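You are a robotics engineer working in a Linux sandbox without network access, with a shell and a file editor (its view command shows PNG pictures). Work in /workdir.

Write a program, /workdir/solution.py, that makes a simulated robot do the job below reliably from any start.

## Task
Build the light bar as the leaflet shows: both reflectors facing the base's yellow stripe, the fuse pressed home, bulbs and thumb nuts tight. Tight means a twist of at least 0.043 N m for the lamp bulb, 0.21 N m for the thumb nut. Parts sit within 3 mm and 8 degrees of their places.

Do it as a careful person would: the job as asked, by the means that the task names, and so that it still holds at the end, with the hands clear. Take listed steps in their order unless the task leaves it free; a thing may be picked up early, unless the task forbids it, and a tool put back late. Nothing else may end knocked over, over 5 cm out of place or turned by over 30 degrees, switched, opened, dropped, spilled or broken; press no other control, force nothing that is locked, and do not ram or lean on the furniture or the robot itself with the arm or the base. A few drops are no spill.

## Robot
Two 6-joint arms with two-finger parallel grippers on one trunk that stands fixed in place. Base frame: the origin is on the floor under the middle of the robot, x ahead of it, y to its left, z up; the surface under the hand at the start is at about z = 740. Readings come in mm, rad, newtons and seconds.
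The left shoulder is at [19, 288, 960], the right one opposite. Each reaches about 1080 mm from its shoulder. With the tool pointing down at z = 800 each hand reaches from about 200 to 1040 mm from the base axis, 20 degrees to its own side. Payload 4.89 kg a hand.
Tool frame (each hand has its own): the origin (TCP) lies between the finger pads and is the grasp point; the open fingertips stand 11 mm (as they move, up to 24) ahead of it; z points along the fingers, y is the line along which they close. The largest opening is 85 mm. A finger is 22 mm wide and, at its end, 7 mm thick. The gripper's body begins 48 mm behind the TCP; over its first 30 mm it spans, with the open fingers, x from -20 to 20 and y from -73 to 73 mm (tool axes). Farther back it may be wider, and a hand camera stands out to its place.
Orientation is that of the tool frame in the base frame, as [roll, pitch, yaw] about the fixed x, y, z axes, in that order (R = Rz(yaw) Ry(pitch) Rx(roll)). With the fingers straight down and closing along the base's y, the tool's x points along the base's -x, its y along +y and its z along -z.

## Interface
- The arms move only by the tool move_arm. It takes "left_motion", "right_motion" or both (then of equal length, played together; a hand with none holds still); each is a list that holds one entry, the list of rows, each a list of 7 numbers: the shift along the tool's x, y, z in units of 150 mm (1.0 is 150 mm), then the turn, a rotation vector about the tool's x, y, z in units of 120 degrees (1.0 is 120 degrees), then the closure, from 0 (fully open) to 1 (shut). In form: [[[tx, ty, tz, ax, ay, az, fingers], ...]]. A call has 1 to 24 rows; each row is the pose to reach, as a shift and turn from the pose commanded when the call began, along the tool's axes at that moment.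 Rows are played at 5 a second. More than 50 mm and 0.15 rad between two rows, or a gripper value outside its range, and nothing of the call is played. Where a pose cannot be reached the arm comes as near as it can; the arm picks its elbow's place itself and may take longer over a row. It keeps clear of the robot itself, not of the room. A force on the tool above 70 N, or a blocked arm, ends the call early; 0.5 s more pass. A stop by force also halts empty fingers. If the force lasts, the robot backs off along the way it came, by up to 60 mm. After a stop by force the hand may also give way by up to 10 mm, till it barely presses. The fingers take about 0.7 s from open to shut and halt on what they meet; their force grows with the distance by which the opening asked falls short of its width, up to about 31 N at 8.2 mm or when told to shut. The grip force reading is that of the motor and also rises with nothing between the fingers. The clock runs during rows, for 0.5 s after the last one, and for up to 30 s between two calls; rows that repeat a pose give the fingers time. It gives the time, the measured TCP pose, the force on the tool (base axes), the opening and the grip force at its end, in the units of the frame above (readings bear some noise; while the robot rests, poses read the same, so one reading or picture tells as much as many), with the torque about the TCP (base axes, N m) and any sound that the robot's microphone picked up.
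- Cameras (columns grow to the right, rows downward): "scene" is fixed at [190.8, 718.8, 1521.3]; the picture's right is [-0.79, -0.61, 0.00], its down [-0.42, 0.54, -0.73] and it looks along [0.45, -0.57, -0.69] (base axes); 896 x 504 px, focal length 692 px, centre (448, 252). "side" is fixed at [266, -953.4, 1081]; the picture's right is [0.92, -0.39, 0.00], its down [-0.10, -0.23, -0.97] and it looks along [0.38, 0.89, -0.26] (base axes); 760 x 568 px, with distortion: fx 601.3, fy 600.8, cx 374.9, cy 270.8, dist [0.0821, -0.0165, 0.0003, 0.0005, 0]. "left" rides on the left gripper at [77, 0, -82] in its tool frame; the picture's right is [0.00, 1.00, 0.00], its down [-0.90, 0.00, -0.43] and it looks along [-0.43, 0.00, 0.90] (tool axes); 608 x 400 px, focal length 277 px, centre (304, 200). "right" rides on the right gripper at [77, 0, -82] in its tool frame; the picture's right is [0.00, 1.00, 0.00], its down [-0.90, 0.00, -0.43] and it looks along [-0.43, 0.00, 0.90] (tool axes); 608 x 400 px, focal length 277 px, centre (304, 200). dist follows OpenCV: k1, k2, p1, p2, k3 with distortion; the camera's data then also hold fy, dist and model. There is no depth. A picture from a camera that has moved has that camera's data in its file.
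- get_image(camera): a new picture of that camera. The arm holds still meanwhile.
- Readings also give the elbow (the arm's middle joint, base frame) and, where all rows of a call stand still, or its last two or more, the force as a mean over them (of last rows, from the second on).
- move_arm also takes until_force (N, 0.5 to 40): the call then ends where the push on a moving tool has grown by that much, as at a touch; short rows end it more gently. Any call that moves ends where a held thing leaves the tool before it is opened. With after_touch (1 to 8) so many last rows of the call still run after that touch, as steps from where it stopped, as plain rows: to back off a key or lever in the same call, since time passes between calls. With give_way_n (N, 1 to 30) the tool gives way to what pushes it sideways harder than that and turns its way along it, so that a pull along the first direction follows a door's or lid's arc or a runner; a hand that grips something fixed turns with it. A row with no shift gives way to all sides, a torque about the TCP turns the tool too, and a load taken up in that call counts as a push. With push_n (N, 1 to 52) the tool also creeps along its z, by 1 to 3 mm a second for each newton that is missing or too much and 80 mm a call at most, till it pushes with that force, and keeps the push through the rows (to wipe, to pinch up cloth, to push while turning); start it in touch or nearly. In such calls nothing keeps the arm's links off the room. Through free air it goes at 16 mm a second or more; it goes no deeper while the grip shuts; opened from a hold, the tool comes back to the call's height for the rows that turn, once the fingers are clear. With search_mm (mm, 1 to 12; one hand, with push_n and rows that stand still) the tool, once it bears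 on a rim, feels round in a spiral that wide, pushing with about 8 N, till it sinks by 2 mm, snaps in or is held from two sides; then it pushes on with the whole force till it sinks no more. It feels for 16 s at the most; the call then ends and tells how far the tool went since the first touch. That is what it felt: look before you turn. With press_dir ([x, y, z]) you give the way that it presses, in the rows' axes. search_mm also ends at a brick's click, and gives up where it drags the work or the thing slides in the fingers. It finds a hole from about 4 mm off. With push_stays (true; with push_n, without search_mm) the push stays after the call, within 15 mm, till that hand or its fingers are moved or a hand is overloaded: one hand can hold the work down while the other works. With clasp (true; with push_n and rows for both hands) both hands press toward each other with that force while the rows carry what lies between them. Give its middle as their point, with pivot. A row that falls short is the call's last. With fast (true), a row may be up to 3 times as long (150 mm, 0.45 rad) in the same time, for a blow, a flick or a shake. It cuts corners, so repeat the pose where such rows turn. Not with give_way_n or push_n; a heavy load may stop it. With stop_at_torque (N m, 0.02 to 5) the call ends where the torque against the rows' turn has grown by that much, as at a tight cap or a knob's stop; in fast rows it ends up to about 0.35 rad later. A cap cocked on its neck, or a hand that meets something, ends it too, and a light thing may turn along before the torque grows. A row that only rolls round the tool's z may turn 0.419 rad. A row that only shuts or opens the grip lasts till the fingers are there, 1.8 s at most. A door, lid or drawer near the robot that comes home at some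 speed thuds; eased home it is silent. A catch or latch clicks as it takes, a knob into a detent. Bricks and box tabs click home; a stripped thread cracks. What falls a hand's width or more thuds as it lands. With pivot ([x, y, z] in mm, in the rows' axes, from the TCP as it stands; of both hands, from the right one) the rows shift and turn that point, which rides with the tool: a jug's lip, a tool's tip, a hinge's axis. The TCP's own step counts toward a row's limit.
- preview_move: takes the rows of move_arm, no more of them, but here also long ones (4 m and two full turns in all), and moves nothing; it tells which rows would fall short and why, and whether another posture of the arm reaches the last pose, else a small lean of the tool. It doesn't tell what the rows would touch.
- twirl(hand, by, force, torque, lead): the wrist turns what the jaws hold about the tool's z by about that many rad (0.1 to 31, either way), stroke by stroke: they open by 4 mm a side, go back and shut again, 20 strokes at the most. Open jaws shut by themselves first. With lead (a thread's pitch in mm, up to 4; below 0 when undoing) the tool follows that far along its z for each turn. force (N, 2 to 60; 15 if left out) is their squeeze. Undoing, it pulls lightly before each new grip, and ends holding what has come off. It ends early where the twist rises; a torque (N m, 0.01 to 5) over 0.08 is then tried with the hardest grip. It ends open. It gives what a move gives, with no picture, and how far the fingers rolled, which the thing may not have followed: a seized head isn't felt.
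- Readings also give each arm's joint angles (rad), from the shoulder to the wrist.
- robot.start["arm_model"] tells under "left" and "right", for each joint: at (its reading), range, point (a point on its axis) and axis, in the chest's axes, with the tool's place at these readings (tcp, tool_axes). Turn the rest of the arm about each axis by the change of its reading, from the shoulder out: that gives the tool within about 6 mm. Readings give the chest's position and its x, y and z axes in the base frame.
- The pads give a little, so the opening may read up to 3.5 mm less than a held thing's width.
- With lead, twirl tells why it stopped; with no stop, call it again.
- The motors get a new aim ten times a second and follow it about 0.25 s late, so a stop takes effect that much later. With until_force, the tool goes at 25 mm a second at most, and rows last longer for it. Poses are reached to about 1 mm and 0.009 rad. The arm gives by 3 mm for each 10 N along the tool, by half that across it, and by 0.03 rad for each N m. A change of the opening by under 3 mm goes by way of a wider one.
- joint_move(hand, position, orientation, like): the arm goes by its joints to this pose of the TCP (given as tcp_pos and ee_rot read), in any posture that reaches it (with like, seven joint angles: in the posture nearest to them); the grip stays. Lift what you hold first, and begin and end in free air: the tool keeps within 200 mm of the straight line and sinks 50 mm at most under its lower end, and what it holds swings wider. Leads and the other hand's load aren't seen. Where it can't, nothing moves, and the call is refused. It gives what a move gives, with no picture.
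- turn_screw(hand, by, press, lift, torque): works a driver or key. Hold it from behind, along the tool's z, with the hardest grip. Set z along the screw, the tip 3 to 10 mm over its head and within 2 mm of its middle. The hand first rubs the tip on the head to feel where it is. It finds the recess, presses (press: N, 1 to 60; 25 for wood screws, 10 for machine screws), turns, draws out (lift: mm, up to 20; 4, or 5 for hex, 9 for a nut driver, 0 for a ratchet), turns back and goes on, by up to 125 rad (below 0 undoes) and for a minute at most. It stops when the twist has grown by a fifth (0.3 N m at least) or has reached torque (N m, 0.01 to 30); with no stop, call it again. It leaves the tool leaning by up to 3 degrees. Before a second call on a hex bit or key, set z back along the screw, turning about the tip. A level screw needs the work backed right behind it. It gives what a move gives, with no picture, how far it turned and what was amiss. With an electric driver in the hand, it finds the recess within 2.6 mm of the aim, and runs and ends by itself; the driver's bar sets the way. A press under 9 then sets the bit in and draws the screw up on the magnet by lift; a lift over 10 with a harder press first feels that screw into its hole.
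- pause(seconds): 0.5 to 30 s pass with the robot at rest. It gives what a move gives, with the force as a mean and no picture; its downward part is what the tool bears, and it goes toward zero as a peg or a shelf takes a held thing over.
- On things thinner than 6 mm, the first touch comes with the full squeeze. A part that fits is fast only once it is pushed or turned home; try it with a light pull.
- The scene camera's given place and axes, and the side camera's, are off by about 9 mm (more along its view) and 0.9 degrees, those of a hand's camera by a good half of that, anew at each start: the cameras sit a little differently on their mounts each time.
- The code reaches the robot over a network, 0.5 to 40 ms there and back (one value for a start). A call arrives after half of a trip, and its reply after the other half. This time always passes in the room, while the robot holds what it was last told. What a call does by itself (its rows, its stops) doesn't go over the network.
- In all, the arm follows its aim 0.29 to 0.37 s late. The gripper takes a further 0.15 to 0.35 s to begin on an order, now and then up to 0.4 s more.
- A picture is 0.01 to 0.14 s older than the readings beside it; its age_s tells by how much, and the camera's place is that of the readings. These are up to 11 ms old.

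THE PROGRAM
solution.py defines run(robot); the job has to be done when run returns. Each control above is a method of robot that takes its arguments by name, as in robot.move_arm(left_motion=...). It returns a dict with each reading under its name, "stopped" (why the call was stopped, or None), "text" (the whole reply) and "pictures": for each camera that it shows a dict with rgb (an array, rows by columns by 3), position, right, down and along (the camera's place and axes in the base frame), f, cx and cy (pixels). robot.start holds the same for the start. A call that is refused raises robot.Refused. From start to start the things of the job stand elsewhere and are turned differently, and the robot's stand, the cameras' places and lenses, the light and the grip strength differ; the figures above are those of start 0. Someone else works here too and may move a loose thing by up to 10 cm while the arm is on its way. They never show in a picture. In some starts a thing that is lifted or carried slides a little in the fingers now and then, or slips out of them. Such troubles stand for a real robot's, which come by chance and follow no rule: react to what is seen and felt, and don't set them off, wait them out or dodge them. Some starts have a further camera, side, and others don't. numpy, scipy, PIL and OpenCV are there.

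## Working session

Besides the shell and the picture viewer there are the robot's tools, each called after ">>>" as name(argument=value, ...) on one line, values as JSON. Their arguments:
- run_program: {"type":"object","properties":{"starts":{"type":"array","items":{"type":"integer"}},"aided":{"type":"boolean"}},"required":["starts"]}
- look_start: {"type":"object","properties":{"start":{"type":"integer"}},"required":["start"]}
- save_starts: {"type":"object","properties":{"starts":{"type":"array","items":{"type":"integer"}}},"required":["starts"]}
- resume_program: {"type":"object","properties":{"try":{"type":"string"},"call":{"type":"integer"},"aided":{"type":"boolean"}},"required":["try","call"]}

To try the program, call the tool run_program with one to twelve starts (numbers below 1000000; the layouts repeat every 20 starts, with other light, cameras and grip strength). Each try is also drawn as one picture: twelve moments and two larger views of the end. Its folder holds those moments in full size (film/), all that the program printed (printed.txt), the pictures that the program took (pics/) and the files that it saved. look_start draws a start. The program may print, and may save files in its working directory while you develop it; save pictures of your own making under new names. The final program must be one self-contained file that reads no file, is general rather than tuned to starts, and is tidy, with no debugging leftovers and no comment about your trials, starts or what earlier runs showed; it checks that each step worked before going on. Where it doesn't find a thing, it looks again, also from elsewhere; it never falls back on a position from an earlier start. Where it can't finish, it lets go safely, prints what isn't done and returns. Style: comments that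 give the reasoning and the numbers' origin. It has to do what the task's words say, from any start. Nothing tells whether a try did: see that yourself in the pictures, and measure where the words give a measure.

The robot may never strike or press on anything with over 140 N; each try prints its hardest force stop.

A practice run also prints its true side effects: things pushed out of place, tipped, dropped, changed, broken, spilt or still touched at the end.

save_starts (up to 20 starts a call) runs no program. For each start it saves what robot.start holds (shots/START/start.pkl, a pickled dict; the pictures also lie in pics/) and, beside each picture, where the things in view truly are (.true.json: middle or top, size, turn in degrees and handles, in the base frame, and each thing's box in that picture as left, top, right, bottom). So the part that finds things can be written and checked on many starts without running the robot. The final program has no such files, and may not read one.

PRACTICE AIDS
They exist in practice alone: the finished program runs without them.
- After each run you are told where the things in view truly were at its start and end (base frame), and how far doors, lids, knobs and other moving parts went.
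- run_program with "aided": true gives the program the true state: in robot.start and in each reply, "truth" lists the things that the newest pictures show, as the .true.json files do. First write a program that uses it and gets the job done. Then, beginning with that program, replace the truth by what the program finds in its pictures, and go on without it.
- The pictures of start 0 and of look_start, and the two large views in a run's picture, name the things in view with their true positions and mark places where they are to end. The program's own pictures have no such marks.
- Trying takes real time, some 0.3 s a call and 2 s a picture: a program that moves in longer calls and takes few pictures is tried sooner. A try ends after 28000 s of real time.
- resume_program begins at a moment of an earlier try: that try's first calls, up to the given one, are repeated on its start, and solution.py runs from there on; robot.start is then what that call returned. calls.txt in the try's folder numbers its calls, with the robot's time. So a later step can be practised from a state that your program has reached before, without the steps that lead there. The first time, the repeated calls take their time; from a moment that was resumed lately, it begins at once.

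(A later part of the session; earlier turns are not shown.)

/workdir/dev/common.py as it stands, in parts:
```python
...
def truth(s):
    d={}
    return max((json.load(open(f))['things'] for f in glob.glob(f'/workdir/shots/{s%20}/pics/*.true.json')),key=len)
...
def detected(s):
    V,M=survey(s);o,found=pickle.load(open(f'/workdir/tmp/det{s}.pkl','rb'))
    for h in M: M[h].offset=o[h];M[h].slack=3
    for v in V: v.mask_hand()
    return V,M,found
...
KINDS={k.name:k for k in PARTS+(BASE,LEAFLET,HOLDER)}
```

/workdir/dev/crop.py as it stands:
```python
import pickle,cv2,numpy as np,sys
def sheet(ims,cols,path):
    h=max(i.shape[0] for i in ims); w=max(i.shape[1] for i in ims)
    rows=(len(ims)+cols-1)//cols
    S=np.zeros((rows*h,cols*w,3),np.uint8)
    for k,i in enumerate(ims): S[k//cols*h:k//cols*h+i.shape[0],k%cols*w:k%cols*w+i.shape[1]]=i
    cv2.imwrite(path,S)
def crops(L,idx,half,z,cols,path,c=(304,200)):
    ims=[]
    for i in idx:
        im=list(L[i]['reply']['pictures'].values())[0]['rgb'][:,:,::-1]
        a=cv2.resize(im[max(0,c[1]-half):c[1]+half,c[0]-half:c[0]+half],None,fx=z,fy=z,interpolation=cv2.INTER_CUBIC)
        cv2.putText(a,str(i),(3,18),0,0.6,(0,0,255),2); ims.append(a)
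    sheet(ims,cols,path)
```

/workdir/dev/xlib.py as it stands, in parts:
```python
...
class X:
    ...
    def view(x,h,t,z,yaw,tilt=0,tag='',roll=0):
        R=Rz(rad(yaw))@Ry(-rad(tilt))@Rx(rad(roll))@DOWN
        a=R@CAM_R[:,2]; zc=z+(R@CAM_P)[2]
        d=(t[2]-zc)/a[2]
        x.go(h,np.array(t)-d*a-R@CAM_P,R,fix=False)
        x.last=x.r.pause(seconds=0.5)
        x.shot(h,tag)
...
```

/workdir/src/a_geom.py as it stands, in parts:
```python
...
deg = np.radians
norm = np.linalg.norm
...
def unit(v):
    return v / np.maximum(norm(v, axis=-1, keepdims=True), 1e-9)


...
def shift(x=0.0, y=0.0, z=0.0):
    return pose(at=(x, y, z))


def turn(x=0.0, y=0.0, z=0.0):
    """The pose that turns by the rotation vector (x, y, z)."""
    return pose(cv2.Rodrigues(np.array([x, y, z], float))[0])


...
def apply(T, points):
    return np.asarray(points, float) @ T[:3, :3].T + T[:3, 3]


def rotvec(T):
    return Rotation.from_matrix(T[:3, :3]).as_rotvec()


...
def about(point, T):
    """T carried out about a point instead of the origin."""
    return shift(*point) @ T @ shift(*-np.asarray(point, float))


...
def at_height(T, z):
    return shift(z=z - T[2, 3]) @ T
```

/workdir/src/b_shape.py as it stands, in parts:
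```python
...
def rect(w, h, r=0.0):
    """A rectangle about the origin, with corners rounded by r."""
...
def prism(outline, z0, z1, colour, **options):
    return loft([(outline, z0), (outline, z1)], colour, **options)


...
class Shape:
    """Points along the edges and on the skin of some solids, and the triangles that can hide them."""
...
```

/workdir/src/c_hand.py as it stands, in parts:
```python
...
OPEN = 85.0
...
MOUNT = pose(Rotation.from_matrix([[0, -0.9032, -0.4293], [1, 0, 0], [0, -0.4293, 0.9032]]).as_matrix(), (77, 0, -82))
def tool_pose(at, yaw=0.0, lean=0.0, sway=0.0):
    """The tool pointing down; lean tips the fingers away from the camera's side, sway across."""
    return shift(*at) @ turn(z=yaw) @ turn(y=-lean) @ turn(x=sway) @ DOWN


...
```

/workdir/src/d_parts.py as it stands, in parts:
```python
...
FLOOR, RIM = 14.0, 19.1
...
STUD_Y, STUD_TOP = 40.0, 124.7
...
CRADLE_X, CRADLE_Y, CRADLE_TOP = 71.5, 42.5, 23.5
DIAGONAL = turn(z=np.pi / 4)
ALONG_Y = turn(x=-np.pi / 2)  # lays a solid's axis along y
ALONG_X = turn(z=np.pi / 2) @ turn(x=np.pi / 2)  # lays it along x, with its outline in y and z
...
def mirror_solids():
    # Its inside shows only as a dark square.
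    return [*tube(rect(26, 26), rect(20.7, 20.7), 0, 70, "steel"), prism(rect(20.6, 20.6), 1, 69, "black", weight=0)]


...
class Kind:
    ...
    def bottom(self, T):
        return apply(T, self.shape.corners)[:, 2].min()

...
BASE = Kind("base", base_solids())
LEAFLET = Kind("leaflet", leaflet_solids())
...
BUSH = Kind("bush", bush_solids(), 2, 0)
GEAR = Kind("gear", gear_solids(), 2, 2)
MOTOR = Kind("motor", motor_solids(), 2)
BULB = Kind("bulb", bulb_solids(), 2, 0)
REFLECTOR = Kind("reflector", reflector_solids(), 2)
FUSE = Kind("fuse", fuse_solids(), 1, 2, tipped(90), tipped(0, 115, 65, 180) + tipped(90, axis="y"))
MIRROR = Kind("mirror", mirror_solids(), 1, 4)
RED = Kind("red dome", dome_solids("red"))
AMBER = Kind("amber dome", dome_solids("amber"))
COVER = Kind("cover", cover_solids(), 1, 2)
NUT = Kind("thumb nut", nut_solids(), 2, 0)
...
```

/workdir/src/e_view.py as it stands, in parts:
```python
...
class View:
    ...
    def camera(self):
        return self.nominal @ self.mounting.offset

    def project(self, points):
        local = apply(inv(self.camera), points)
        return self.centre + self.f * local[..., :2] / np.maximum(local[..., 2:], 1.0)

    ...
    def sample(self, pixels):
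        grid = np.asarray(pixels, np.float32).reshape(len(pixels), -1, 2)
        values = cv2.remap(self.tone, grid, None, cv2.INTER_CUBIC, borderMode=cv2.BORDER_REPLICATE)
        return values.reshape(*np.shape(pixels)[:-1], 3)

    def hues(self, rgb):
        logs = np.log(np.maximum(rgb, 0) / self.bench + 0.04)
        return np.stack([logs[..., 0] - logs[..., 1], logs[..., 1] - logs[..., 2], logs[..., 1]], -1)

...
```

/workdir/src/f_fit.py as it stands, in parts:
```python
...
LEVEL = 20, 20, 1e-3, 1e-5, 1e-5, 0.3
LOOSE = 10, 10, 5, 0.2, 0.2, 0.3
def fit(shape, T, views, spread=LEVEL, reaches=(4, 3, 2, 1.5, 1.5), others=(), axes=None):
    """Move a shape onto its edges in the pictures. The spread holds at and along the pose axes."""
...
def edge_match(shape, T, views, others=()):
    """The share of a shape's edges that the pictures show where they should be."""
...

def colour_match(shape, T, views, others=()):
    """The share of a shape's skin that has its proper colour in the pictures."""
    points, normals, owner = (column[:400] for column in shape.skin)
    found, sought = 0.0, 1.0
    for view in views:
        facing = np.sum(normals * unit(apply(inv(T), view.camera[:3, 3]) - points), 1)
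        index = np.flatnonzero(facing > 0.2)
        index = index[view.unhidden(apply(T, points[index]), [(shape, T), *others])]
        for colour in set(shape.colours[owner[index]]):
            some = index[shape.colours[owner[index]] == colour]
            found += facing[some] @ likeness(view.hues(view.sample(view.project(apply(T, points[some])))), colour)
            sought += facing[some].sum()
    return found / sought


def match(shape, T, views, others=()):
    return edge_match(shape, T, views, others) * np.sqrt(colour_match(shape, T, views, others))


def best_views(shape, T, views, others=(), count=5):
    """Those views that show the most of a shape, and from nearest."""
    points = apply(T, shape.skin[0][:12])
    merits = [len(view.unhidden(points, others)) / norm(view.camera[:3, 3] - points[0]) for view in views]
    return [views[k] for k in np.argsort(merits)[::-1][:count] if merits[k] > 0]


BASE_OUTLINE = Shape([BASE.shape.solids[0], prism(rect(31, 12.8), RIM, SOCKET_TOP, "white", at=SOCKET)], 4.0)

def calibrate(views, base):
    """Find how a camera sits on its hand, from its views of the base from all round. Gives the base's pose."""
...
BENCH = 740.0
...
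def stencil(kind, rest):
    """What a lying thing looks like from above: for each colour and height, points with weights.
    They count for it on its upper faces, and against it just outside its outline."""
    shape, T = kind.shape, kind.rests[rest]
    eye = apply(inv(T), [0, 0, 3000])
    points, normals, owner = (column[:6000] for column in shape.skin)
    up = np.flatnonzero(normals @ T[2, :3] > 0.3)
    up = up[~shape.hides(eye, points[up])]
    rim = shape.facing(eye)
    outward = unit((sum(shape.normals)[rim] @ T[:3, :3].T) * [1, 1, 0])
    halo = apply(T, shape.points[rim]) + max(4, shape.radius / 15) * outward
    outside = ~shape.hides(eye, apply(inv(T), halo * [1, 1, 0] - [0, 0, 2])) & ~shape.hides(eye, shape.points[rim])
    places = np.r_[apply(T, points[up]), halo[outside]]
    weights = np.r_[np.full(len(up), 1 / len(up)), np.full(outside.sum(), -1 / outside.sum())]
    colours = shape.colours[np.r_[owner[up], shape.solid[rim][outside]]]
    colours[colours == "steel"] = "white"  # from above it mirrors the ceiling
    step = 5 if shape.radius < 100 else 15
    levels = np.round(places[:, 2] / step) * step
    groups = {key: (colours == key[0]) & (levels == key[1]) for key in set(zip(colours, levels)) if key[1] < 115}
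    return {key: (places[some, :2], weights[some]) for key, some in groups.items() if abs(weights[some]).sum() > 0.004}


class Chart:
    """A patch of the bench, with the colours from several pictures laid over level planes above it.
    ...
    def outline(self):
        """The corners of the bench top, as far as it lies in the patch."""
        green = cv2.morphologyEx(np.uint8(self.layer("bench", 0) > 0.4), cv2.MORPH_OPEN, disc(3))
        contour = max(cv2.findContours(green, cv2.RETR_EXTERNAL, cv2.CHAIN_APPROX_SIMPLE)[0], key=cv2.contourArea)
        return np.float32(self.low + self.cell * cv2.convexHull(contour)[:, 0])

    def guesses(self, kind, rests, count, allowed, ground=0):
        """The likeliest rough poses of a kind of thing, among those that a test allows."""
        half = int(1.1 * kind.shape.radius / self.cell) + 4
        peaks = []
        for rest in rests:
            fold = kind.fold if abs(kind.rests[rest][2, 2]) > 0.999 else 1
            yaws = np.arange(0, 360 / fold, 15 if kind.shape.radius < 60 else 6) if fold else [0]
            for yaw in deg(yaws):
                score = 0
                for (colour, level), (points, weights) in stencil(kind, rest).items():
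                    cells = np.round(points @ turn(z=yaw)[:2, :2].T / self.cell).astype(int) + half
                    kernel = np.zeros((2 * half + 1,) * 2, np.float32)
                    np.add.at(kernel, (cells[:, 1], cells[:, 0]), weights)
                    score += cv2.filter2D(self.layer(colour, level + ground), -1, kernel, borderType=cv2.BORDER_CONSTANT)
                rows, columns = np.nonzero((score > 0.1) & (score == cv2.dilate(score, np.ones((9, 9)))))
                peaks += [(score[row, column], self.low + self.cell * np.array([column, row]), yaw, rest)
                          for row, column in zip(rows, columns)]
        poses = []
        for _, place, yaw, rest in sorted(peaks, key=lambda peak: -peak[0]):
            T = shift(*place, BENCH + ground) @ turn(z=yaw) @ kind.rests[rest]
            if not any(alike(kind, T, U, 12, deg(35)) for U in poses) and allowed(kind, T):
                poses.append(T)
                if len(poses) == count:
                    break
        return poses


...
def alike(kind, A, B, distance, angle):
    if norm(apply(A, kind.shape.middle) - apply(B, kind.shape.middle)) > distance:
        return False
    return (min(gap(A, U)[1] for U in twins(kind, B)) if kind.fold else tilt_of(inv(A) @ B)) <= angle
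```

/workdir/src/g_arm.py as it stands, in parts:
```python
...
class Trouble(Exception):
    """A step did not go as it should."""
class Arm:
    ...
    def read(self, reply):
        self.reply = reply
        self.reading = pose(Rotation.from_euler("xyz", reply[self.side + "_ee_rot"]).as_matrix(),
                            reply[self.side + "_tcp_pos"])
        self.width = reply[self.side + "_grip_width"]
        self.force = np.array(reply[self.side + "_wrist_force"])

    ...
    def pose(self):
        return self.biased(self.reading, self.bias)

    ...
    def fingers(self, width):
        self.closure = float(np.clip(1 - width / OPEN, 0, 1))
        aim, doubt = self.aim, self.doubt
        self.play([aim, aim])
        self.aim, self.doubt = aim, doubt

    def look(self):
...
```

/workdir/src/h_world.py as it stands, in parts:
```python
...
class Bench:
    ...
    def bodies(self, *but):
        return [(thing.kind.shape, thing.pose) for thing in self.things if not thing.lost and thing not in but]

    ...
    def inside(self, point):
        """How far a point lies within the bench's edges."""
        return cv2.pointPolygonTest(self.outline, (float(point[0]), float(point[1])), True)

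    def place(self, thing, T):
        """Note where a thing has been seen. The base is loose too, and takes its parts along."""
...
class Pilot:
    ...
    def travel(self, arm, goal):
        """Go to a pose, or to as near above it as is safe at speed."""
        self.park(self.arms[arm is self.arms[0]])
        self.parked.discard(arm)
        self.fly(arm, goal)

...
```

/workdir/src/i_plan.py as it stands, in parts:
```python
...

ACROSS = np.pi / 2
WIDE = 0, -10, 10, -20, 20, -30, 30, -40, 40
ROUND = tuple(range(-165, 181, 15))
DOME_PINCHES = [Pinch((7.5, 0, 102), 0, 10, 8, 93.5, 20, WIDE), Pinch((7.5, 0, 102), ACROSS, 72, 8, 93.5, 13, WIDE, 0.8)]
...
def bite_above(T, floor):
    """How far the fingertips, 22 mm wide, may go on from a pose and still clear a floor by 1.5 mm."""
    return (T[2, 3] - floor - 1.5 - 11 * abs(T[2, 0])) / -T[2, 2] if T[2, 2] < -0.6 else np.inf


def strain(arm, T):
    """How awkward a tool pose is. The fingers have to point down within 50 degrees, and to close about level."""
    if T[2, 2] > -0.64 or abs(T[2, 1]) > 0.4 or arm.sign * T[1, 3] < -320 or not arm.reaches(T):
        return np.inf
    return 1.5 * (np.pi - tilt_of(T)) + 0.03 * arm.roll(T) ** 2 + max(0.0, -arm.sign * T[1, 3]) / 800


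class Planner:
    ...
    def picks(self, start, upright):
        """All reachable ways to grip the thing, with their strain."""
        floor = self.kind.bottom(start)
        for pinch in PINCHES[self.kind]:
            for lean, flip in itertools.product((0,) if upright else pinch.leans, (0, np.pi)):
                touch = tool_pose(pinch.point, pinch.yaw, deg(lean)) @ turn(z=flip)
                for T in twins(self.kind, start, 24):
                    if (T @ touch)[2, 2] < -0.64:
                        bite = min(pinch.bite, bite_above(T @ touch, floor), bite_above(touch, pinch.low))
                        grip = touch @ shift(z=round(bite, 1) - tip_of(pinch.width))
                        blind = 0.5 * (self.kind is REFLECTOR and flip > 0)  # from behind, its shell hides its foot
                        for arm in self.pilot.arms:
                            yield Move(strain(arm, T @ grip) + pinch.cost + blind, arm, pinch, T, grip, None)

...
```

```bash
cd /workdir && python - <<'EOF'
p='src/i_plan.py';s=open(p).read()
s=s.replace("floor = self.kind.bottom(start)","floor = max(BENCH, self.kind.bottom(start))")
s=s.replace("if T[2, 2] < -0.6 else np.inf","if T[2, 2] < -STEEP else np.inf").replace("-0.64","-STEEP").replace("have to point down within 50 degrees, and","have to point downward, and")
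s=s.replace("ACROSS = np.pi / 2\n","ACROSS = np.pi / 2\nSTEEP = np.cos(deg(58))  # a hand that leans farther brings its wrist too near the bench\n")
s=s.replace("ROUND = tuple(range(-165, 181, 15))","ROUND = tuple(range(-170, 181, 10))")
open(p,'w').write(s)
p='src/f_fit.py';s=open(p).read()
s=s.replace('''def best_views(''','''def refine(kind, T, views, others=(), leeway=0.0, loose=False):
    """Fit a thing that may be some mm off a guess. Gives its pose, and how well the pictures show it there.

    One picture tells height and tilt poorly, so these are left as guessed. With loose they
    are fitted as well, and taken if they explain the pictures clearly better.
    """
    shape = kind.shape
    if not views:
        return T, 0.0
    pixel = min(norm(view.camera[:3, 3] - apply(T, shape.middle)) / view.f for view in views)
    reaches = 4, 3, 2, 1.5, 1.5
    wide = tuple(reach for reach in (16, 12, 9, 6, 6) if reach < leeway / pixel) + reaches
    hub = apply(T, shape.middle)

    def best_of(poses):
        return max(((U, match(shape, U, views, others)) for U in poses), key=lambda pair: pair[1])

    def spun(U):  # a gear's turn shows only in its two thin pins, which a fit would not find from afar
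        return max((U @ turn(z=angle) for angle in deg(np.arange(-90, 90, 3))),
                   key=lambda V: edge_match(GEAR_PINS, V, views, others)) if kind is GEAR else U

    def fitted(spread, starts):
        poses = [fit(shape, U, views, spread, first, others) for U in starts for first in {wide, reaches}]
        return best_of([fit(shape, spun(best_of(poses)[0]), views, spread, (1.5, 1.5), others)])

    best = fitted(LEVEL, [T])
    if loose:
        other = fitted(LOOSE, [T, best[0]])
        if other[1] > best[1] + 0.08 and not alike(kind, other[0], best[0], 1.2, deg(2.5)):
            return other
    return best


def best_views(''').replace("    hub = apply(T, shape.middle)\n","")
s=s.replace("BASE_OUTLINE = Shape(","GEAR_PINS = Shape(GEAR.shape.solids[2:])\nBASE_OUTLINE = Shape(")
open(p,'w').write(s)
EOF
cat > src/j_scout.py <<'EOF'
# ---------------------------------------------------------------------------
# Looking round
# ---------------------------------------------------------------------------

SURE, LIKELY = 0.42, 0.27  # matches above which a thing is there, and is worth a closer look


def footprint(shape, T):
    return cv2.convexHull(np.float32(apply(T, shape.corners)[:, :2]))


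class Scout:
    """Finds the things with the hand cameras, which are far more exact than the fixed ones once calibrated."""

    HEIGHT = 1020  # for the tool while the bench is unknown: its tips then clear the leaflet, the tallest thing

    def __init__(self, pilot):
        self.pilot, self.bench = pilot, pilot.bench

    def picture(self, arm, T):
        self.pilot.travel(arm, T)
        if arm.closure and not arm.load:
            arm.fingers(OPEN)
        return arm.look()

    def gaze(self, arm, point, yaw, distance, lean=0.0, lowest=0.0):
        """The views, one or none, that an arm can get of a point with its camera on a given side."""
        T = tool_pose((0, 0, 0), yaw, lean)
        T = shift(*point - apply(T @ MOUNT, [0, 0, distance])) @ T
        x, y = unit((arm.root - point)[:2])
        for angle in deg(np.arange(0, 44, 4)):  # far points are looked at aslant
            U = about(point, turn(-angle * y, angle * x)) @ T
            U = at_height(U, max(U[2, 3], lowest))
            if arm.reaches(U):
                return [self.picture(arm, U)]
        return []

    def overview(self, arm, offset=(0, 0)):
        """Pictures of one half of the bench. Every place shows in several, in case something hides it."""
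        views = []
        for x, y, yaw in ((-130, 90, 0), (-130, 330, 0), (-10, 430, 0), (-10, 220, 0),
                          (110, 220, 0), (130, 400, 0), (90, 400, -90), (-90, 330, -90)):
            x, y = self.bench.base.pose[:2, 3] + [x, arm.sign * y] + offset
            poses = (tool_pose((x - back, y, self.HEIGHT), arm.sign * deg(yaw), deg(-10 if yaw else back / 8 - 10))
                     for back in range(0, 300, 10))
            views += [self.picture(arm, T) for T in itertools.islice(filter(arm.reaches, poses), 1)]
        return views

    def close_ups(self, point, yaws=(0, -80, 80), distance=250):
        arm = min(self.pilot.arms, key=lambda arm: norm(arm.root - point) + 150 * (arm in self.pilot.parked))
        return [view for yaw in yaws for view in self.gaze(arm, point, deg(yaw), distance, deg(-10))]

    def spot_base(self, views):
        """The base's rough pose, or None. Only the white socket tells one end from the other."""
        chart, socket = Chart(views, (350, -600), (1250, 600), 4), Shape(BASE_OUTLINE.solids[1:])
        poses = [fit(BASE_OUTLINE, T, views, reaches=(10, 6, 4, 3)) for T in chart.guesses(BASE, [0], 3)]
        poses = [T for T in poses if edge_match(BASE_OUTLINE, T, views) > 0.25]
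        best = max(poses, key=lambda T: colour_match(socket, T, views), default=None)
        return best if poses and colour_match(socket, best, views) > 0.2 else None

    def find_base(self, arm):
        for x, y in ((690, 40), (600, 160), (720, -100), (740, 200)):
            base = self.spot_base([self.picture(arm, tool_pose((x, arm.sign * y, self.HEIGHT + 20), 0, deg(-8)))])
            if base is not None:
                return base
        raise Trouble("the base is not to be seen")

    def survey(self):
        """Calibrate both cameras on the base, and find everything on the bench."""
        bench, views = self.bench, []
        for arm in self.pilot.arms:
            if bench.base.lost:
                bench.place(bench.base, self.find_base(arm))
            own = self.overview(arm)
            point = bench.base.pose[:3, 3] + [0, arm.sign * 75, FLOOR]
            for yaw, lean in ((-130, -10), (-75, 0), (0, 15), (0, -15), (90, 0), (165, -10)):
                own += self.gaze(arm, point, -arm.sign * deg(yaw), 260, deg(lean), BENCH + STUD_TOP + 40)
            bench.place(bench.base, calibrate(own, bench.base.pose))
            note("calibrated", arm.side, arm.mounting.offset[:3, 3], rotvec(arm.mounting.offset) * 1000, edge_match(BASE.shape, bench.base.pose, own))
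            if edge_match(BASE.shape, bench.base.pose, own) < SURE:
                raise Trouble(f"the {arm.side} camera could not be calibrated")
            views += own
        middle = bench.base.pose[:2, 3]
        chart = Chart(views, middle - [400, 800], middle + [500, 800], 4)
        bench.outline = chart.outline()
        self.identify([bench.leaflet], chart, False)
        if bench.leaflet.lost:
            raise Trouble("the leaflet is not to be seen")
        self.search(views)

    def vacant(self, kind, T):
        """Whether a thing can lie there: on this bench, and not in another one. Small ones may lie on others."""
        point = apply(T, kind.shape.middle)
        for thing in self.bench.things:
            if not thing.lost and cv2.pointPolygonTest(footprint(thing.kind.shape, thing.pose), point[:2].tolist(), True) > 0:
                if kind is not FUSE or thing.kind in (BASE, LEAFLET):
                    return False
        return self.bench.inside(point) > 5

    def judge(self, kind, T, views):
        others = self.bench.bodies()
        views = best_views(kind.shape, T, views, others, 16 if kind is LEAFLET else 5)
        return refine(kind, T, views, others, kind.shape.radius / 9, kind is FUSE)

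    def identify(self, things, chart, may_move=True):
        """Find lost things on a chart, the large ones first. Doubtful finds get a closer look."""
        doubts = []
        for kind in dict.fromkeys(thing.kind for thing in things):
            wanted = [thing for thing in things if thing.kind is kind]
            guesses = chart.guesses(kind, range(len(kind.rests)), 3 * len(wanted) + 3, self.vacant)
            finds = sorted((self.judge(kind, T, chart.views) for T in guesses), key=lambda find: -find[1])
            note("finds", kind.name, [(T[:3, 3].round().tolist(), round(float(m), 2)) for T, m in finds])
            for T, merit in finds:
                if wanted and merit > SURE and self.vacant(kind, T):
                    self.bench.place(wanted.pop(), T)
                elif wanted and merit > LIKELY:
                    doubts.append((wanted, kind, T))
        for wanted, kind, T in doubts if may_move else ():
            if wanted and self.vacant(kind, T):
                T, merit = self.judge(kind, T, self.close_ups(apply(T, kind.shape.middle)))
                note("doubt", kind.name, T[:3, 3], merit)
                if merit > SURE and self.vacant(kind, T):
                    self.bench.place(wanted.pop(), T)

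    def search(self, views=()):
        """Look for all that is lost: round its last place, and then over the whole bench, from new places each time."""
        bench = self.bench

        def lost():
            return sorted((thing for thing in bench.things if thing.lost), key=lambda thing: -thing.kind.shape.radius)

        for thing in lost():
            if thing.lost and thing.pose is not None:
                point = np.r_[thing.pose[:2, 3], BENCH]
                self.identify(lost(), Chart(self.close_ups(point, distance=330), point[:2] - 200, point[:2] + 200))
        for offset in ((0, 0), (-60, 50), (40, -70)):
            if any(thing.lost for thing in bench.parts):
                views = views or [view for arm in self.pilot.arms for view in self.overview(arm, offset)]
                self.identify(lost(), Chart(views, bench.outline.min(0), bench.outline.max(0)))
                views = ()


EOF
sed -i 's/def guesses(self, kind, rests, count, allowed, ground=0):/def guesses(self, kind, rests, count, allowed=lambda kind, T: True, ground=0):/' src/f_fit.py
cat >> dev/common.py <<'EOF'
def note(*a): print('   ',*a)
KI={0:BASE,1:BUSH,2:GEAR,3:MOTOR,4:REFLECTOR,5:RED,6:BUSH,7:GEAR,8:MOTOR,9:REFLECTOR,10:AMBER,11:MIRROR,12:COVER,13:BULB,14:NUT,15:BULB}
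def true_poses(s): return [(KI[i],shift(*t['centre'][:2],740)@turn(z=deg(t['yaw']))@shift(y=-2*(i in(4,9)))) for i,t in enumerate(truth(s))]
EOF
cat > dev/d2.py <<'EOF'
from pm import *
import time,types
for s in map(int,sys.argv[1:]):
    t0=time.time();V,M,found=detected(s);b=Bench();b.place(b.base,dict(found)['base'])
    S=Scout(types.SimpleNamespace(bench=b));m=b.base.pose[:2,3]
    ch=Chart(V,m-[400,800],m+[500,800],4);b.outline=ch.outline();print('== start',s)
    S.identify([b.leaflet],ch,False);print(time.time()-t0)
    S.identify(sorted((t for t in b.things if t.lost),key=lambda t:-t.kind.shape.radius),Chart(V,b.outline.min(0),b.outline.max(0)),False)
    print('lost',[t.kind.name for t in b.things if t.lost],'wrong',[(k.name,U[:2,3]) for k,U in true_poses(s) if not any(t.kind is k and not t.lost and alike(k,t.pose,U,3,deg(4)) for t in b.things)],time.time()-t0)
    pickle.dump(({h:m.offset for h,m in M.items()},[(t.kind.name,t.pose) for t in b.things if not t.lost]),open(f'../tmp/det{s}.pkl','wb'))
EOF
cd dev; export OMP_NUM_THREADS=1 OPENBLAS_NUM_THREADS=1; (python d2.py 0 4 8 11 > ../tmp/o1 2>&1 &  python d2.py 1 15 17 18 > ../tmp/o2 2>&1; wait); cat ../tmp/o1 ../tmp/o2 | sed -E 's/\(\[[^]]*\], ([0-9.]*)\)/\1/g'
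```

```text
== start 0
    finds leaflet [0.77, 0.77, 0.77, 0.13, 0.1, 0.09]
7.104849100112915
    finds red dome [0.77, 0.77, 0.67, 0.17, 0.15, 0.09]
    finds amber dome [0.77, 0.64, 0.23, 0.16, 0.09, 0.07]
    finds cover [0.73, 0.24, 0.22, 0.11, 0.1, 0.1]
    finds holder [0.72, 0.5, 0.2, 0.18, 0.11, 0.1]
    finds reflector [0.67, 0.63, 0.25, 0.22, 0.14, 0.14, 0.1, 0.1, 0.08]
    finds mirror [0.61, 0.05, 0.04, 0.03, 0.03, 0.03]
    finds motor [0.71, 0.69, 0.29, 0.28, 0.2, 0.18, 0.18, 0.07, 0.06]
    finds gear [0.66, 0.66, 0.66, 0.63, 0.63, 0.63, 0.04, 0.03, 0.03]
    finds bulb [0.59, 0.58, 0.07, 0.04, 0.04, 0.03, 0.01, 0.01, 0.0]
    finds fuse [0.63, 0.31, 0.09, 0.08, 0.08, 0.05]
    finds bush [0.81, 0.72, 0.02, 0.01, 0.01, 0.01, 0.01, 0.01, 0.01]
    finds thumb nut [0.64, 0.54, 0.04, 0.03, 0.03, 0.03, 0.03, 0.03, 0.02]
lost [] wrong [] 43.26277494430542
== start 4
    finds leaflet [0.79, 0.79, 0.56, 0.2, 0.1, 0.05]
8.309526920318604
    finds red dome [0.7, 0.66, 0.15, 0.14, 0.05, 0.04]
    finds amber dome [0.71, 0.61, 0.12, 0.11, 0.09, 0.07]
    finds cover [0.75, 0.26, 0.25, 0.09, 0.07, 0.07]
    finds holder [0.7, 0.47, 0.23, 0.21, 0.16, 0.1]
    finds reflector [0.6, 0.57, 0.17, 0.15, 0.13, 0.13, 0.11, 0.09, 0.05]
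    finds mirror [0.03, 0.02, 0.02, 0.02, 0.02, 0.02]
    finds motor [0.62, 0.58, 0.29, 0.25, 0.2, 0.17, 0.16, 0.07, 0.06]
    finds gear [0.66, 0.66, 0.65, 0.65, 0.64, 0.64, 0.63, 0.04, 0.04]
    finds bulb [0.6, 0.56, 0.19, 0.04, 0.02, 0.02, 0.02, 0.01, 0.0]
    finds fuse [0.49, 0.24, 0.1, 0.09, 0.07, 0.06]
    finds bush [0.77, 0.77, 0.02, 0.02, 0.01, 0.01, 0.01, 0.01, 0.01]
    finds thumb nut [0.64, 0.64, 0.08, 0.07, 0.05, 0.05, 0.04, 0.04, 0.04]
lost ['mirror'] wrong [('mirror', array([548., 166.]))] 44.44884467124939
== start 8
    finds leaflet [0.76, 0.52, 0.28, 0.12, 0.07, 0.07]
9.76518726348877
    finds red dome [0.77, 0.71, 0.4, 0.34, 0.22, 0.21]
    finds amber dome [0.69, 0.67, 0.29, 0.28, 0.15, 0.1]
    finds cover [0.76, 0.29, 0.29, 0.1, 0.1, 0.1]
    finds holder [0.68, 0.5, 0.17, 0.12, 0.11, 0.11]
    finds reflector [0.62, 0.61, 0.2, 0.18, 0.12, 0.11, 0.1, 0.07, 0.05]
    finds mirror [0.62, 0.04, 0.04, 0.03, 0.03, 0.01]
    finds motor [0.71, 0.64, 0.29, 0.26, 0.22, 0.19, 0.19, 0.11, 0.08]
    finds gear [0.71, 0.71, 0.71, 0.71, 0.64, 0.64, 0.64, 0.04, 0.04]
    finds bulb [0.68, 0.62, 0.22, 0.07, 0.04, 0.04, 0.01, 0.01, 0.01]
    finds fuse [0.59, 0.29, 0.09, 0.09, 0.08, 0.08]
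    finds bush [0.76, 0.76, 0.03, 0.02, 0.02, 0.01, 0.01, 0.01, 0.01]
    finds thumb nut [0.64, 0.62, 0.05, 0.05, 0.04, 0.04, 0.03, 0.03, 0.03]
lost [] wrong [] 49.325769662857056
== start 11
    finds leaflet [0.78, 0.78, 0.46, 0.45, 0.11, 0.08]
9.254245042800903
    finds red dome [0.76, 0.73, 0.19, 0.17, 0.12, 0.05]
    finds amber dome [0.76, 0.73, 0.28, 0.28, 0.21, 0.21]
    finds cover [0.8, 0.31, 0.3, 0.11, 0.11, 0.09]
    finds holder [0.62, 0.42, 0.18, 0.18, 0.16, 0.14]
    finds reflector [0.64, 0.56, 0.24, 0.23, 0.14, 0.09, 0.06, 0.05, 0.01]
    finds mirror [0.58, 0.03, 0.03, 0.02, 0.02, 0.02]
    finds motor [0.71, 0.69, 0.3, 0.26, 0.26, 0.25, 0.24, 0.09, 0.08]
    finds gear [0.64, 0.64, 0.64, 0.63, 0.62, 0.62, 0.61, 0.03, 0.02]
    finds bulb [0.62, 0.55, 0.2, 0.09, 0.05, 0.02, 0.02, 0.01, 0.01]
    finds fuse [0.61, 0.3, 0.1, 0.09, 0.08, 0.07]
    finds bush [0.75, 0.75, 0.02, 0.02, 0.02, 0.02, 0.02, 0.01, 0.01]
    finds thumb nut [0.68, 0.58, 0.06, 0.06, 0.04, 0.04, 0.04, 0.03, 0.02]
lost [] wrong [] 45.44098234176636
== start 1
    finds leaflet [0.82, 0.52, 0.19, 0.1, 0.1, 0.08]
6.912137031555176
    finds red dome [0.69, 0.62, 0.19, 0.17, 0.16, 0.11]
    finds amber dome [0.82, 0.74, 0.32, 0.28, 0.2, 0.17]
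    finds cover [0.75, 0.33, 0.24, 0.1, 0.1, 0.09]
    finds holder [0.72, 0.49, 0.21, 0.16, 0.15, 0.1]
    finds reflector [0.65, 0.62, 0.22, 0.16, 0.15, 0.1, 0.09, 0.08, 0.06]
    finds mirror [0.58, 0.07, 0.02, 0.02, 0.02, 0.01]
    finds motor [0.67, 0.62, 0.27, 0.24, 0.08, 0.06, 0.06, 0.05, 0.04]
    finds gear [0.67, 0.67, 0.67, 0.65, 0.65, 0.65, 0.65, 0.63, 0.04]
    finds bulb [0.66, 0.62, 0.02, 0.01, 0.01, 0.01, 0.01, 0.0, 0.0]
    finds fuse [0.54, 0.28, 0.15, 0.15, 0.1, 0.1]
    finds bush [0.81, 0.77, 0.03, 0.03, 0.02, 0.02, 0.02, 0.02, 0.01]
    finds thumb nut [0.65, 0.63, 0.05, 0.05, 0.03, 0.03, 0.03, 0.03, 0.03]
lost [] wrong [] 41.69551682472229
== start 15
    finds leaflet [0.79, 0.78, 0.11, 0.07, 0.07, 0.05]
8.587515115737915
    finds red dome [0.68, 0.54, 0.35, 0.32, 0.17, 0.14]
    finds amber dome [0.75, 0.74, 0.71, 0.15, 0.13, 0.06]
    finds cover [0.73, 0.28, 0.24, 0.1, 0.09, 0.08]
    finds holder [0.68, 0.47, 0.08, 0.08, 0.06, 0.06]
    finds reflector [0.63, 0.54, 0.24, 0.16, 0.15, 0.14, 0.12, 0.12, 0.05]
    finds mirror [0.48, 0.03, 0.02, 0.02, 0.02, 0.01]
    finds motor [0.65, 0.63, 0.27, 0.26, 0.24, 0.24, 0.17, 0.08, 0.06]
    finds gear [0.67, 0.67, 0.64, 0.63, 0.63, 0.63, 0.63, 0.61, 0.06]
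    finds bulb [0.59, 0.53, 0.06, 0.04, 0.01, 0.01, 0.01, 0.01, 0.0]
    finds fuse [0.49, 0.27, 0.18, 0.09, 0.06, 0.06]
    finds bush [0.8, 0.68, 0.02, 0.02, 0.02, 0.02, 0.01, 0.01, 0.01]
    finds thumb nut [0.67, 0.57, 0.05, 0.05, 0.04, 0.04, 0.04, 0.04, 0.04]
lost [] wrong [] 46.22131419181824
== start 17
    finds leaflet [0.82, 0.68, 0.11, 0.11, 0.1, 0.09]
8.655078172683716
    finds red dome [0.72, 0.65, 0.24, 0.14, 0.12, 0.1]
    finds amber dome [0.78, 0.78, 0.7, 0.3, 0.3, 0.2]
    finds cover [0.79, 0.31, 0.28, 0.11, 0.1, 0.09]
    finds holder [0.63, 0.44, 0.25, 0.19, 0.16, 0.15]
    finds reflector [0.69, 0.58, 0.29, 0.17, 0.15, 0.15, 0.15, 0.13, 0.05]
    finds mirror [0.49, 0.03, 0.03, 0.02, 0.02, 0.02]
    finds motor [0.71, 0.63, 0.3, 0.26, 0.24, 0.23, 0.22, 0.08, 0.06]
    finds gear [0.66, 0.64, 0.64, 0.63, 0.63, 0.63, 0.03, 0.03, 0.02]
    finds bulb [0.61, 0.6, 0.18, 0.05, 0.03, 0.01, 0.01, 0.0, 0.0]
    finds fuse [0.4, 0.23, 0.21, 0.08, 0.08, 0.08]
    finds bush [0.8, 0.78, 0.02, 0.02, 0.02, 0.01, 0.01, 0.01, 0.01]
    finds thumb nut [0.65, 0.6, 0.07, 0.05, 0.04, 0.04, 0.03, 0.03, 0.03]
lost ['fuse'] wrong [] 49.15969204902649
== start 18
    finds leaflet [0.72, 0.72, 0.31, 0.28, 0.15, 0.06]
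7.819807291030884
    finds red dome [0.75, 0.7, 0.18, 0.16, 0.15, 0.06]
    finds amber dome [0.72, 0.55, 0.1, 0.09, 0.06, 0.05]
    finds cover [0.72, 0.27, 0.24, 0.1, 0.09, 0.08]
    finds holder [0.65, 0.5, 0.29, 0.18, 0.11, 0.07]
    finds reflector [0.61, 0.58, 0.21, 0.18, 0.12, 0.12, 0.05, 0.04, 0.03]
    finds mirror [0.02, 0.02, 0.02, 0.02, 0.01, 0.01]
    finds motor [0.67, 0.57, 0.28, 0.25, 0.22, 0.21, 0.18, 0.07, 0.06]
    finds gear [0.66, 0.66, 0.66, 0.65, 0.63, 0.63, 0.63, 0.63, 0.0]
    finds bulb [0.58, 0.56, 0.17, 0.06, 0.03, 0.02, 0.02, 0.01, 0.0]
    finds fuse [0.41, 0.31, 0.24, 0.09, 0.08, 0.08]
    finds bush [0.8, 0.59, 0.05, 0.05, 0.02, 0.02, 0.02, 0.02, 0.02]
    finds thumb nut [0.65, 0.58, 0.12, 0.08, 0.06, 0.04, 0.04, 0.04, 0.03]
lost ['mirror', 'fuse'] wrong [('mirror', array([ 933., -100.]))] 42.998106956481934
```

```bash
cd /workdir/dev && cat > t2.py <<'EOF'
from pm import *
ims=[]
for s in (4,18,15,0):
    V,M,found=detected(s);T=[T for k,T in true_poses(s) if k is MIRROR][0];O=[(KINDS[n].shape,U) for n,U in found if n!='mirror']
    vs=best_views(MIRROR.shape,T,V,O,7);T,m=refine(MIRROR,T,vs[:5],O);print(s,m)
    for v in vs:
        c=v.project(apply(T,[0,0,45])).astype(int);im=cv2.copyMakeBorder(v.rgb[:,:,::-1],40,40,40,40,0)[c[1]:c[1]+80,c[0]:c[0]+80]
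        ims.append(cv2.resize(im,None,fx=2.7,fy=2.7,interpolation=cv2.INTER_CUBIC))
        rim=apply(T,np.c_[rect(23.3,23.3)*[1,.3],[70]*4]);print('   in',v.hues(v.sample(v.project(apply(T,[[0,0,69]]))))[0],'rim',v.hues(v.sample(v.project(rim))).mean(0))
    ims+=[np.zeros((9,9,3),np.uint8)]*(7-len(vs))
sheet(ims,7,'../tmp/a.png')
EOF
python t2.py
```

```text
4 0.4631613465995108
   in [ 0.31  0.1  -0.57] rim [ 0.17 -0.12  0.3 ]
   in [ 0.29  0.05 -0.46] rim [ 0.16 -0.13  0.4 ]
   in [ 0.33  0.1  -0.67] rim [ 0.18 -0.11  0.28]
   in [ 0.3   0.06 -0.59] rim [ 0.17 -0.13  0.24]
   in [ 0.3   0.06 -0.67] rim [ 0.17 -0.13  0.3 ]
   in [ 0.32  0.09 -0.84] rim [ 0.19 -0.11  0.35]
   in [ 0.    0.03 -0.07] rim [ 0.03  0.02 -0.07]
18 0.5217959113044632
   in [ 0.18 -0.1  -1.06] rim [ 0.24 -0.05 -0.05]
   in [ 0.15 -0.11 -0.99] rim [ 0.22 -0.07  0.07]
   in [ 0.2  -0.1  -0.95] rim [ 0.22 -0.08  0.14]
   in [ 0.21 -0.1  -0.99] rim [ 0.22 -0.07  0.05]
   in [ 0.18 -0.1  -1.28] rim [ 0.26 -0.01 -0.09]
   in [ 0.18 -0.08 -1.18] rim [ 0.19 -0.11  0.18]
   in [ 0.17 -0.1  -0.64] rim [ 0.21 -0.09 -0.19]
15 0.48358935344819826
   in [ 0.15 -0.08 -0.79] rim [ 0.23 -0.02 -0.13]
   in [ 0.05 -0.01 -0.7 ] rim [ 0.18 -0.08  0.06]
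   in [ 0.2  -0.07 -0.68] rim [ 0.26  0.01 -0.18]
   in [ 0.2  -0.07 -1.23] rim [ 0.25 -0.02 -0.32]
   in [ 0.2  -0.05 -0.84] rim [ 0.16 -0.09  0.1 ]
   in [ 0.03 -0.02 -0.7 ] rim [ 0.18 -0.05  0.05]
   in [ 0.19 -0.08 -0.78] rim [ 0.15 -0.09  0.16]
0 0.6105118588754933
   in [ 0.15 -0.1  -1.03] rim [ 0.16 -0.15  0.46]
   in [ 0.06 -0.04 -0.88] rim [ 0.21 -0.07 -0.19]
   in [ 0.19 -0.14 -0.64] rim [ 0.3  -0.   -0.13]
   in [ 0.02 -0.04 -0.5 ] rim [ 0.17 -0.13  0.38]
   in [ 0.16 -0.06 -0.9 ] rim [ 0.18 -0.14  0.48]
   in [ 0.1  -0.1  -0.91] rim [ 0.23 -0.07 -0.15]
   in [ 0.12 -0.05 -0.6 ] rim [ 0.14 -0.13  0.41]
```

View /workdir/tmp/a.png

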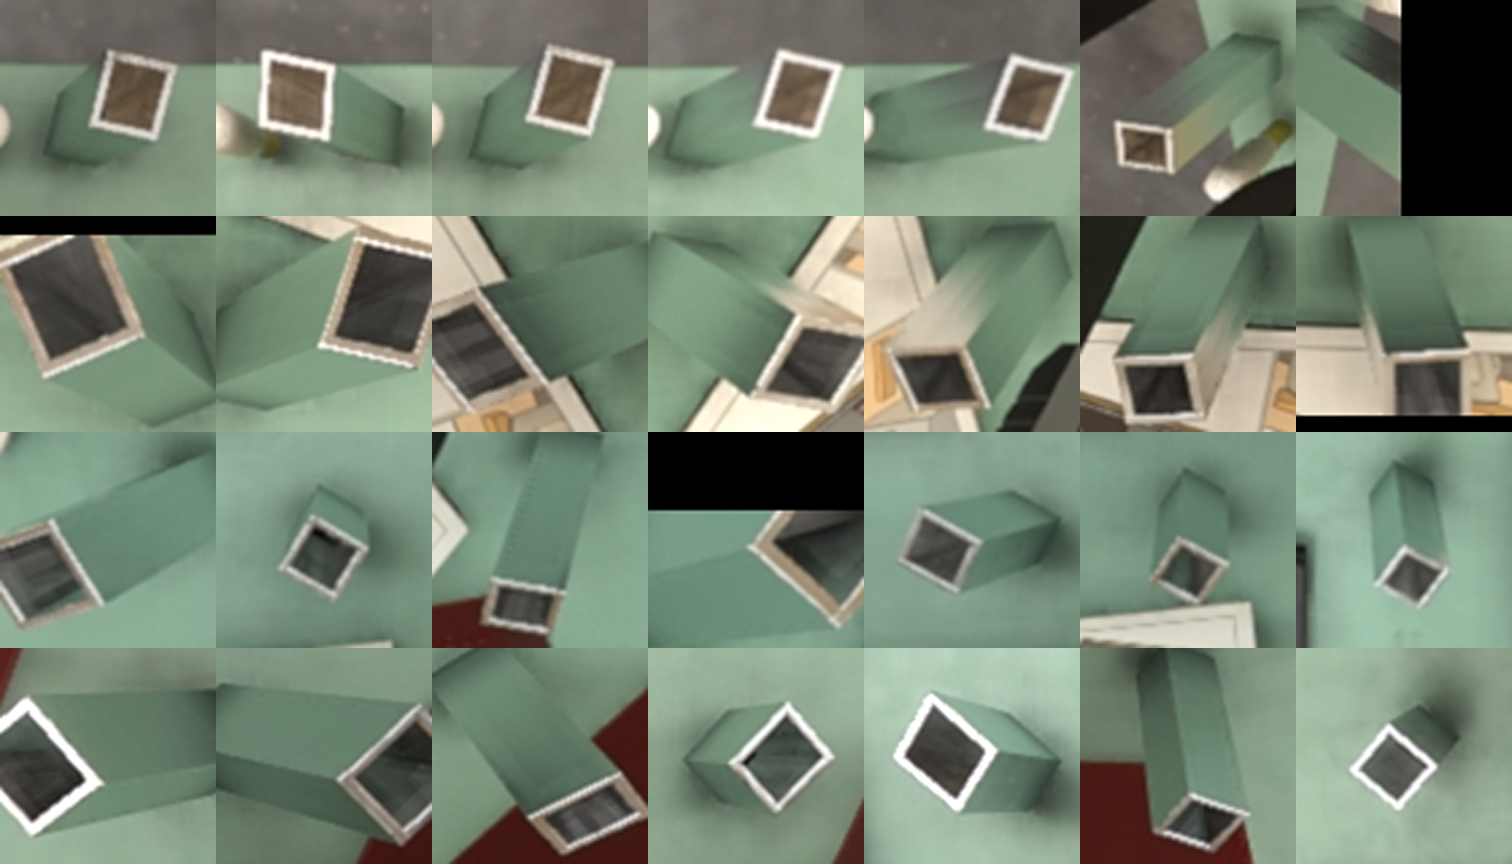

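```bash
cd /workdir && python - <<'EOF'
p='src/f_fit.py';s=open(p).read()
a=s.index('    places = np.r_[apply(T, points[up]), halo[outside]]');b=s.index('    step = 5 if shape.radius')
s=s[:a]+'''    places, weights, colours = [apply(T, points[up])], [np.full(len(up), 1 / len(up))], [shape.colours[owner[up]]]
    for colour in sorted(set(colours[0])):  # each sums to nought, so that a plain patch of it scores nothing
        beside = outside & (shape.colours[shape.solid[rim]] == colour)
        places.append(halo[beside if beside.any() else outside])
        weights.append(np.full(len(places[-1]), -np.mean(colours[0] == colour) / len(places[-1])))
        colours.append(np.full(len(places[-1]), colour))
    places, weights, colours = map(np.concatenate, (places, weights, colours))
    colours[np.isin(colours, ("steel", "chrome"))] = "white"  # from above they mirror the ceiling
'''+s[b:]
a=s.index('    def spun(U)');b=s.index('    def fitted(')
s=s[:a]+'''    def spun(U):
        """A gear's turn shows only in its two thin pins, and a dome's only in which end is closed."""
        if kind is GEAR:
            return max((U @ turn(z=angle) for angle in deg(np.arange(-90, 90, 3))),
                       key=lambda V: edge_match(GEAR_PINS, V, views, others))
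        if kind in DOME_ENDS:
            closed, other = (colour_match(DOME_ENDS[kind], V, views, [(shape, U), *others], 0.5) for V in (U, U @ HALF))
            return U @ HALF if other > closed + 0.2 else U
        return U

'''+s[b:]
s=s.replace('''def colour_match(shape, T, views, others=()):''','''def colour_match(shape, T, views, others=(), unseen=0.0):''').replace("found, sought = 0.0, 1.0","found, sought = 10 * unseen, 10.0")
s=s.replace("GEAR_PINS = ","DOME_ENDS = {kind: Shape([prism(rect(100, 50) + [0, 30], 76, 77, kind.shape.colours[0], at=ALONG_X)]) for kind in (RED, AMBER)}\nGEAR_PINS = ")
open(p,'w').write(s)
p='src/d_parts.py';s=open(p).read()
s=s.replace('''0, 70, "steel"), prism(rect(20.6, 20.6), 1, 69, "black",''','''0, 70, "chrome"), prism(rect(20.6, 20.6), 1, 69, "dark",''').replace("DIAGONAL = turn(z=np.pi / 4)","DIAGONAL, HALF = turn(z=np.pi / 4), turn(z=np.pi)")
open(p,'w').write(s)
p='src/e_view.py';s=open(p).read()
s=s.replace('''    "gold":''','''    "chrome": [((0.12, 0.32), (-0.2, 0.08), (-0.4, 1.0)), ((-0.1, 0.06), (-0.05, 0.06), (-1.3, -0.15))],
    "dark": [((-0.02, 0.34), (-0.17, 0.12), (-4.0, -0.5))],
    "gold":''')
open(p,'w').write(s)
p='src/j_scout.py';s=open(p).read()
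s=s.replace("16 if kind is LEAFLET else 5)","12 if kind.shape.radius > 100 else 5)")
open(p,'w').write(s)
EOF
cd dev; export OMP_NUM_THREADS=1 OPENBLAS_NUM_THREADS=1; (python d2.py 0 4 8 11 > ../tmp/o1 2>&1 &  python d2.py 1 15 17 18 > ../tmp/o2 2>&1; wait); cat ../tmp/o1 ../tmp/o2 | sed -E 's/\(\[[^]]*\], ([0-9.]*)\)/\1/g' | grep -E "==|lost|mirror|dome|Error|line"
```

```text
== start 0
    finds red dome [0.73, 0.73, 0.73, 0.12, 0.12, 0.06]
    finds amber dome [0.72, 0.6, 0.14, 0.14, 0.09, 0.07]
    finds mirror [0.69, 0.1, 0.05, 0.04, 0.03, 0.03]
lost [] wrong [] 51.318267822265625
== start 4
    finds red dome [0.7, 0.65, 0.13, 0.13, 0.05, 0.04]
    finds amber dome [0.69, 0.68, 0.1, 0.09, 0.08, 0.07]
    finds mirror [0.57, 0.11, 0.03, 0.03, 0.02, 0.02]
lost [] wrong [] 46.117645263671875
== start 8
    finds red dome [0.74, 0.65, 0.28, 0.25, 0.17, 0.16]
    finds amber dome [0.66, 0.65, 0.26, 0.24, 0.09, 0.08]
    finds mirror [0.69, 0.12, 0.06, 0.04, 0.03, 0.02]
lost [] wrong [] 46.722254514694214
== start 11
    finds red dome [0.76, 0.76, 0.14, 0.14, 0.11, 0.05]
    finds amber dome [0.69, 0.69, 0.24, 0.24, 0.14, 0.14]
    finds mirror [0.62, 0.11, 0.03, 0.01, 0.01, 0.01]
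lost [] wrong [] 48.04480266571045
== start 1
    finds red dome [0.7, 0.61, 0.15, 0.13, 0.13, 0.08]
    finds amber dome [0.73, 0.72, 0.26, 0.26, 0.17, 0.16]
    finds mirror [0.63, 0.08, 0.04, 0.03, 0.03, 0.02]
lost [] wrong [] 50.55451011657715
== start 15
    finds red dome [0.66, 0.65, 0.33, 0.24, 0.07, 0.06]
    finds amber dome [0.75, 0.74, 0.74, 0.1, 0.07, 0.06]
    finds mirror [0.56, 0.11, 0.05, 0.01, 0.01, 0.01]
lost [] wrong [] 46.42139792442322
== start 17
    finds red dome [0.74, 0.65, 0.64, 0.12, 0.11, 0.1]
    finds amber dome [0.74, 0.74, 0.74, 0.29, 0.28, 0.15]
    finds mirror [0.55, 0.13, 0.05, 0.03, 0.03, 0.01]
lost ['fuse'] wrong [] 46.11620545387268
== start 18
    finds red dome [0.72, 0.71, 0.14, 0.11, 0.1, 0.06]
    finds amber dome [0.68, 0.68, 0.11, 0.1, 0.06, 0.05]
    finds mirror [0.58, 0.1, 0.05, 0.03, 0.02, 0.02]
lost ['fuse'] wrong [] 45.5381555557251
```

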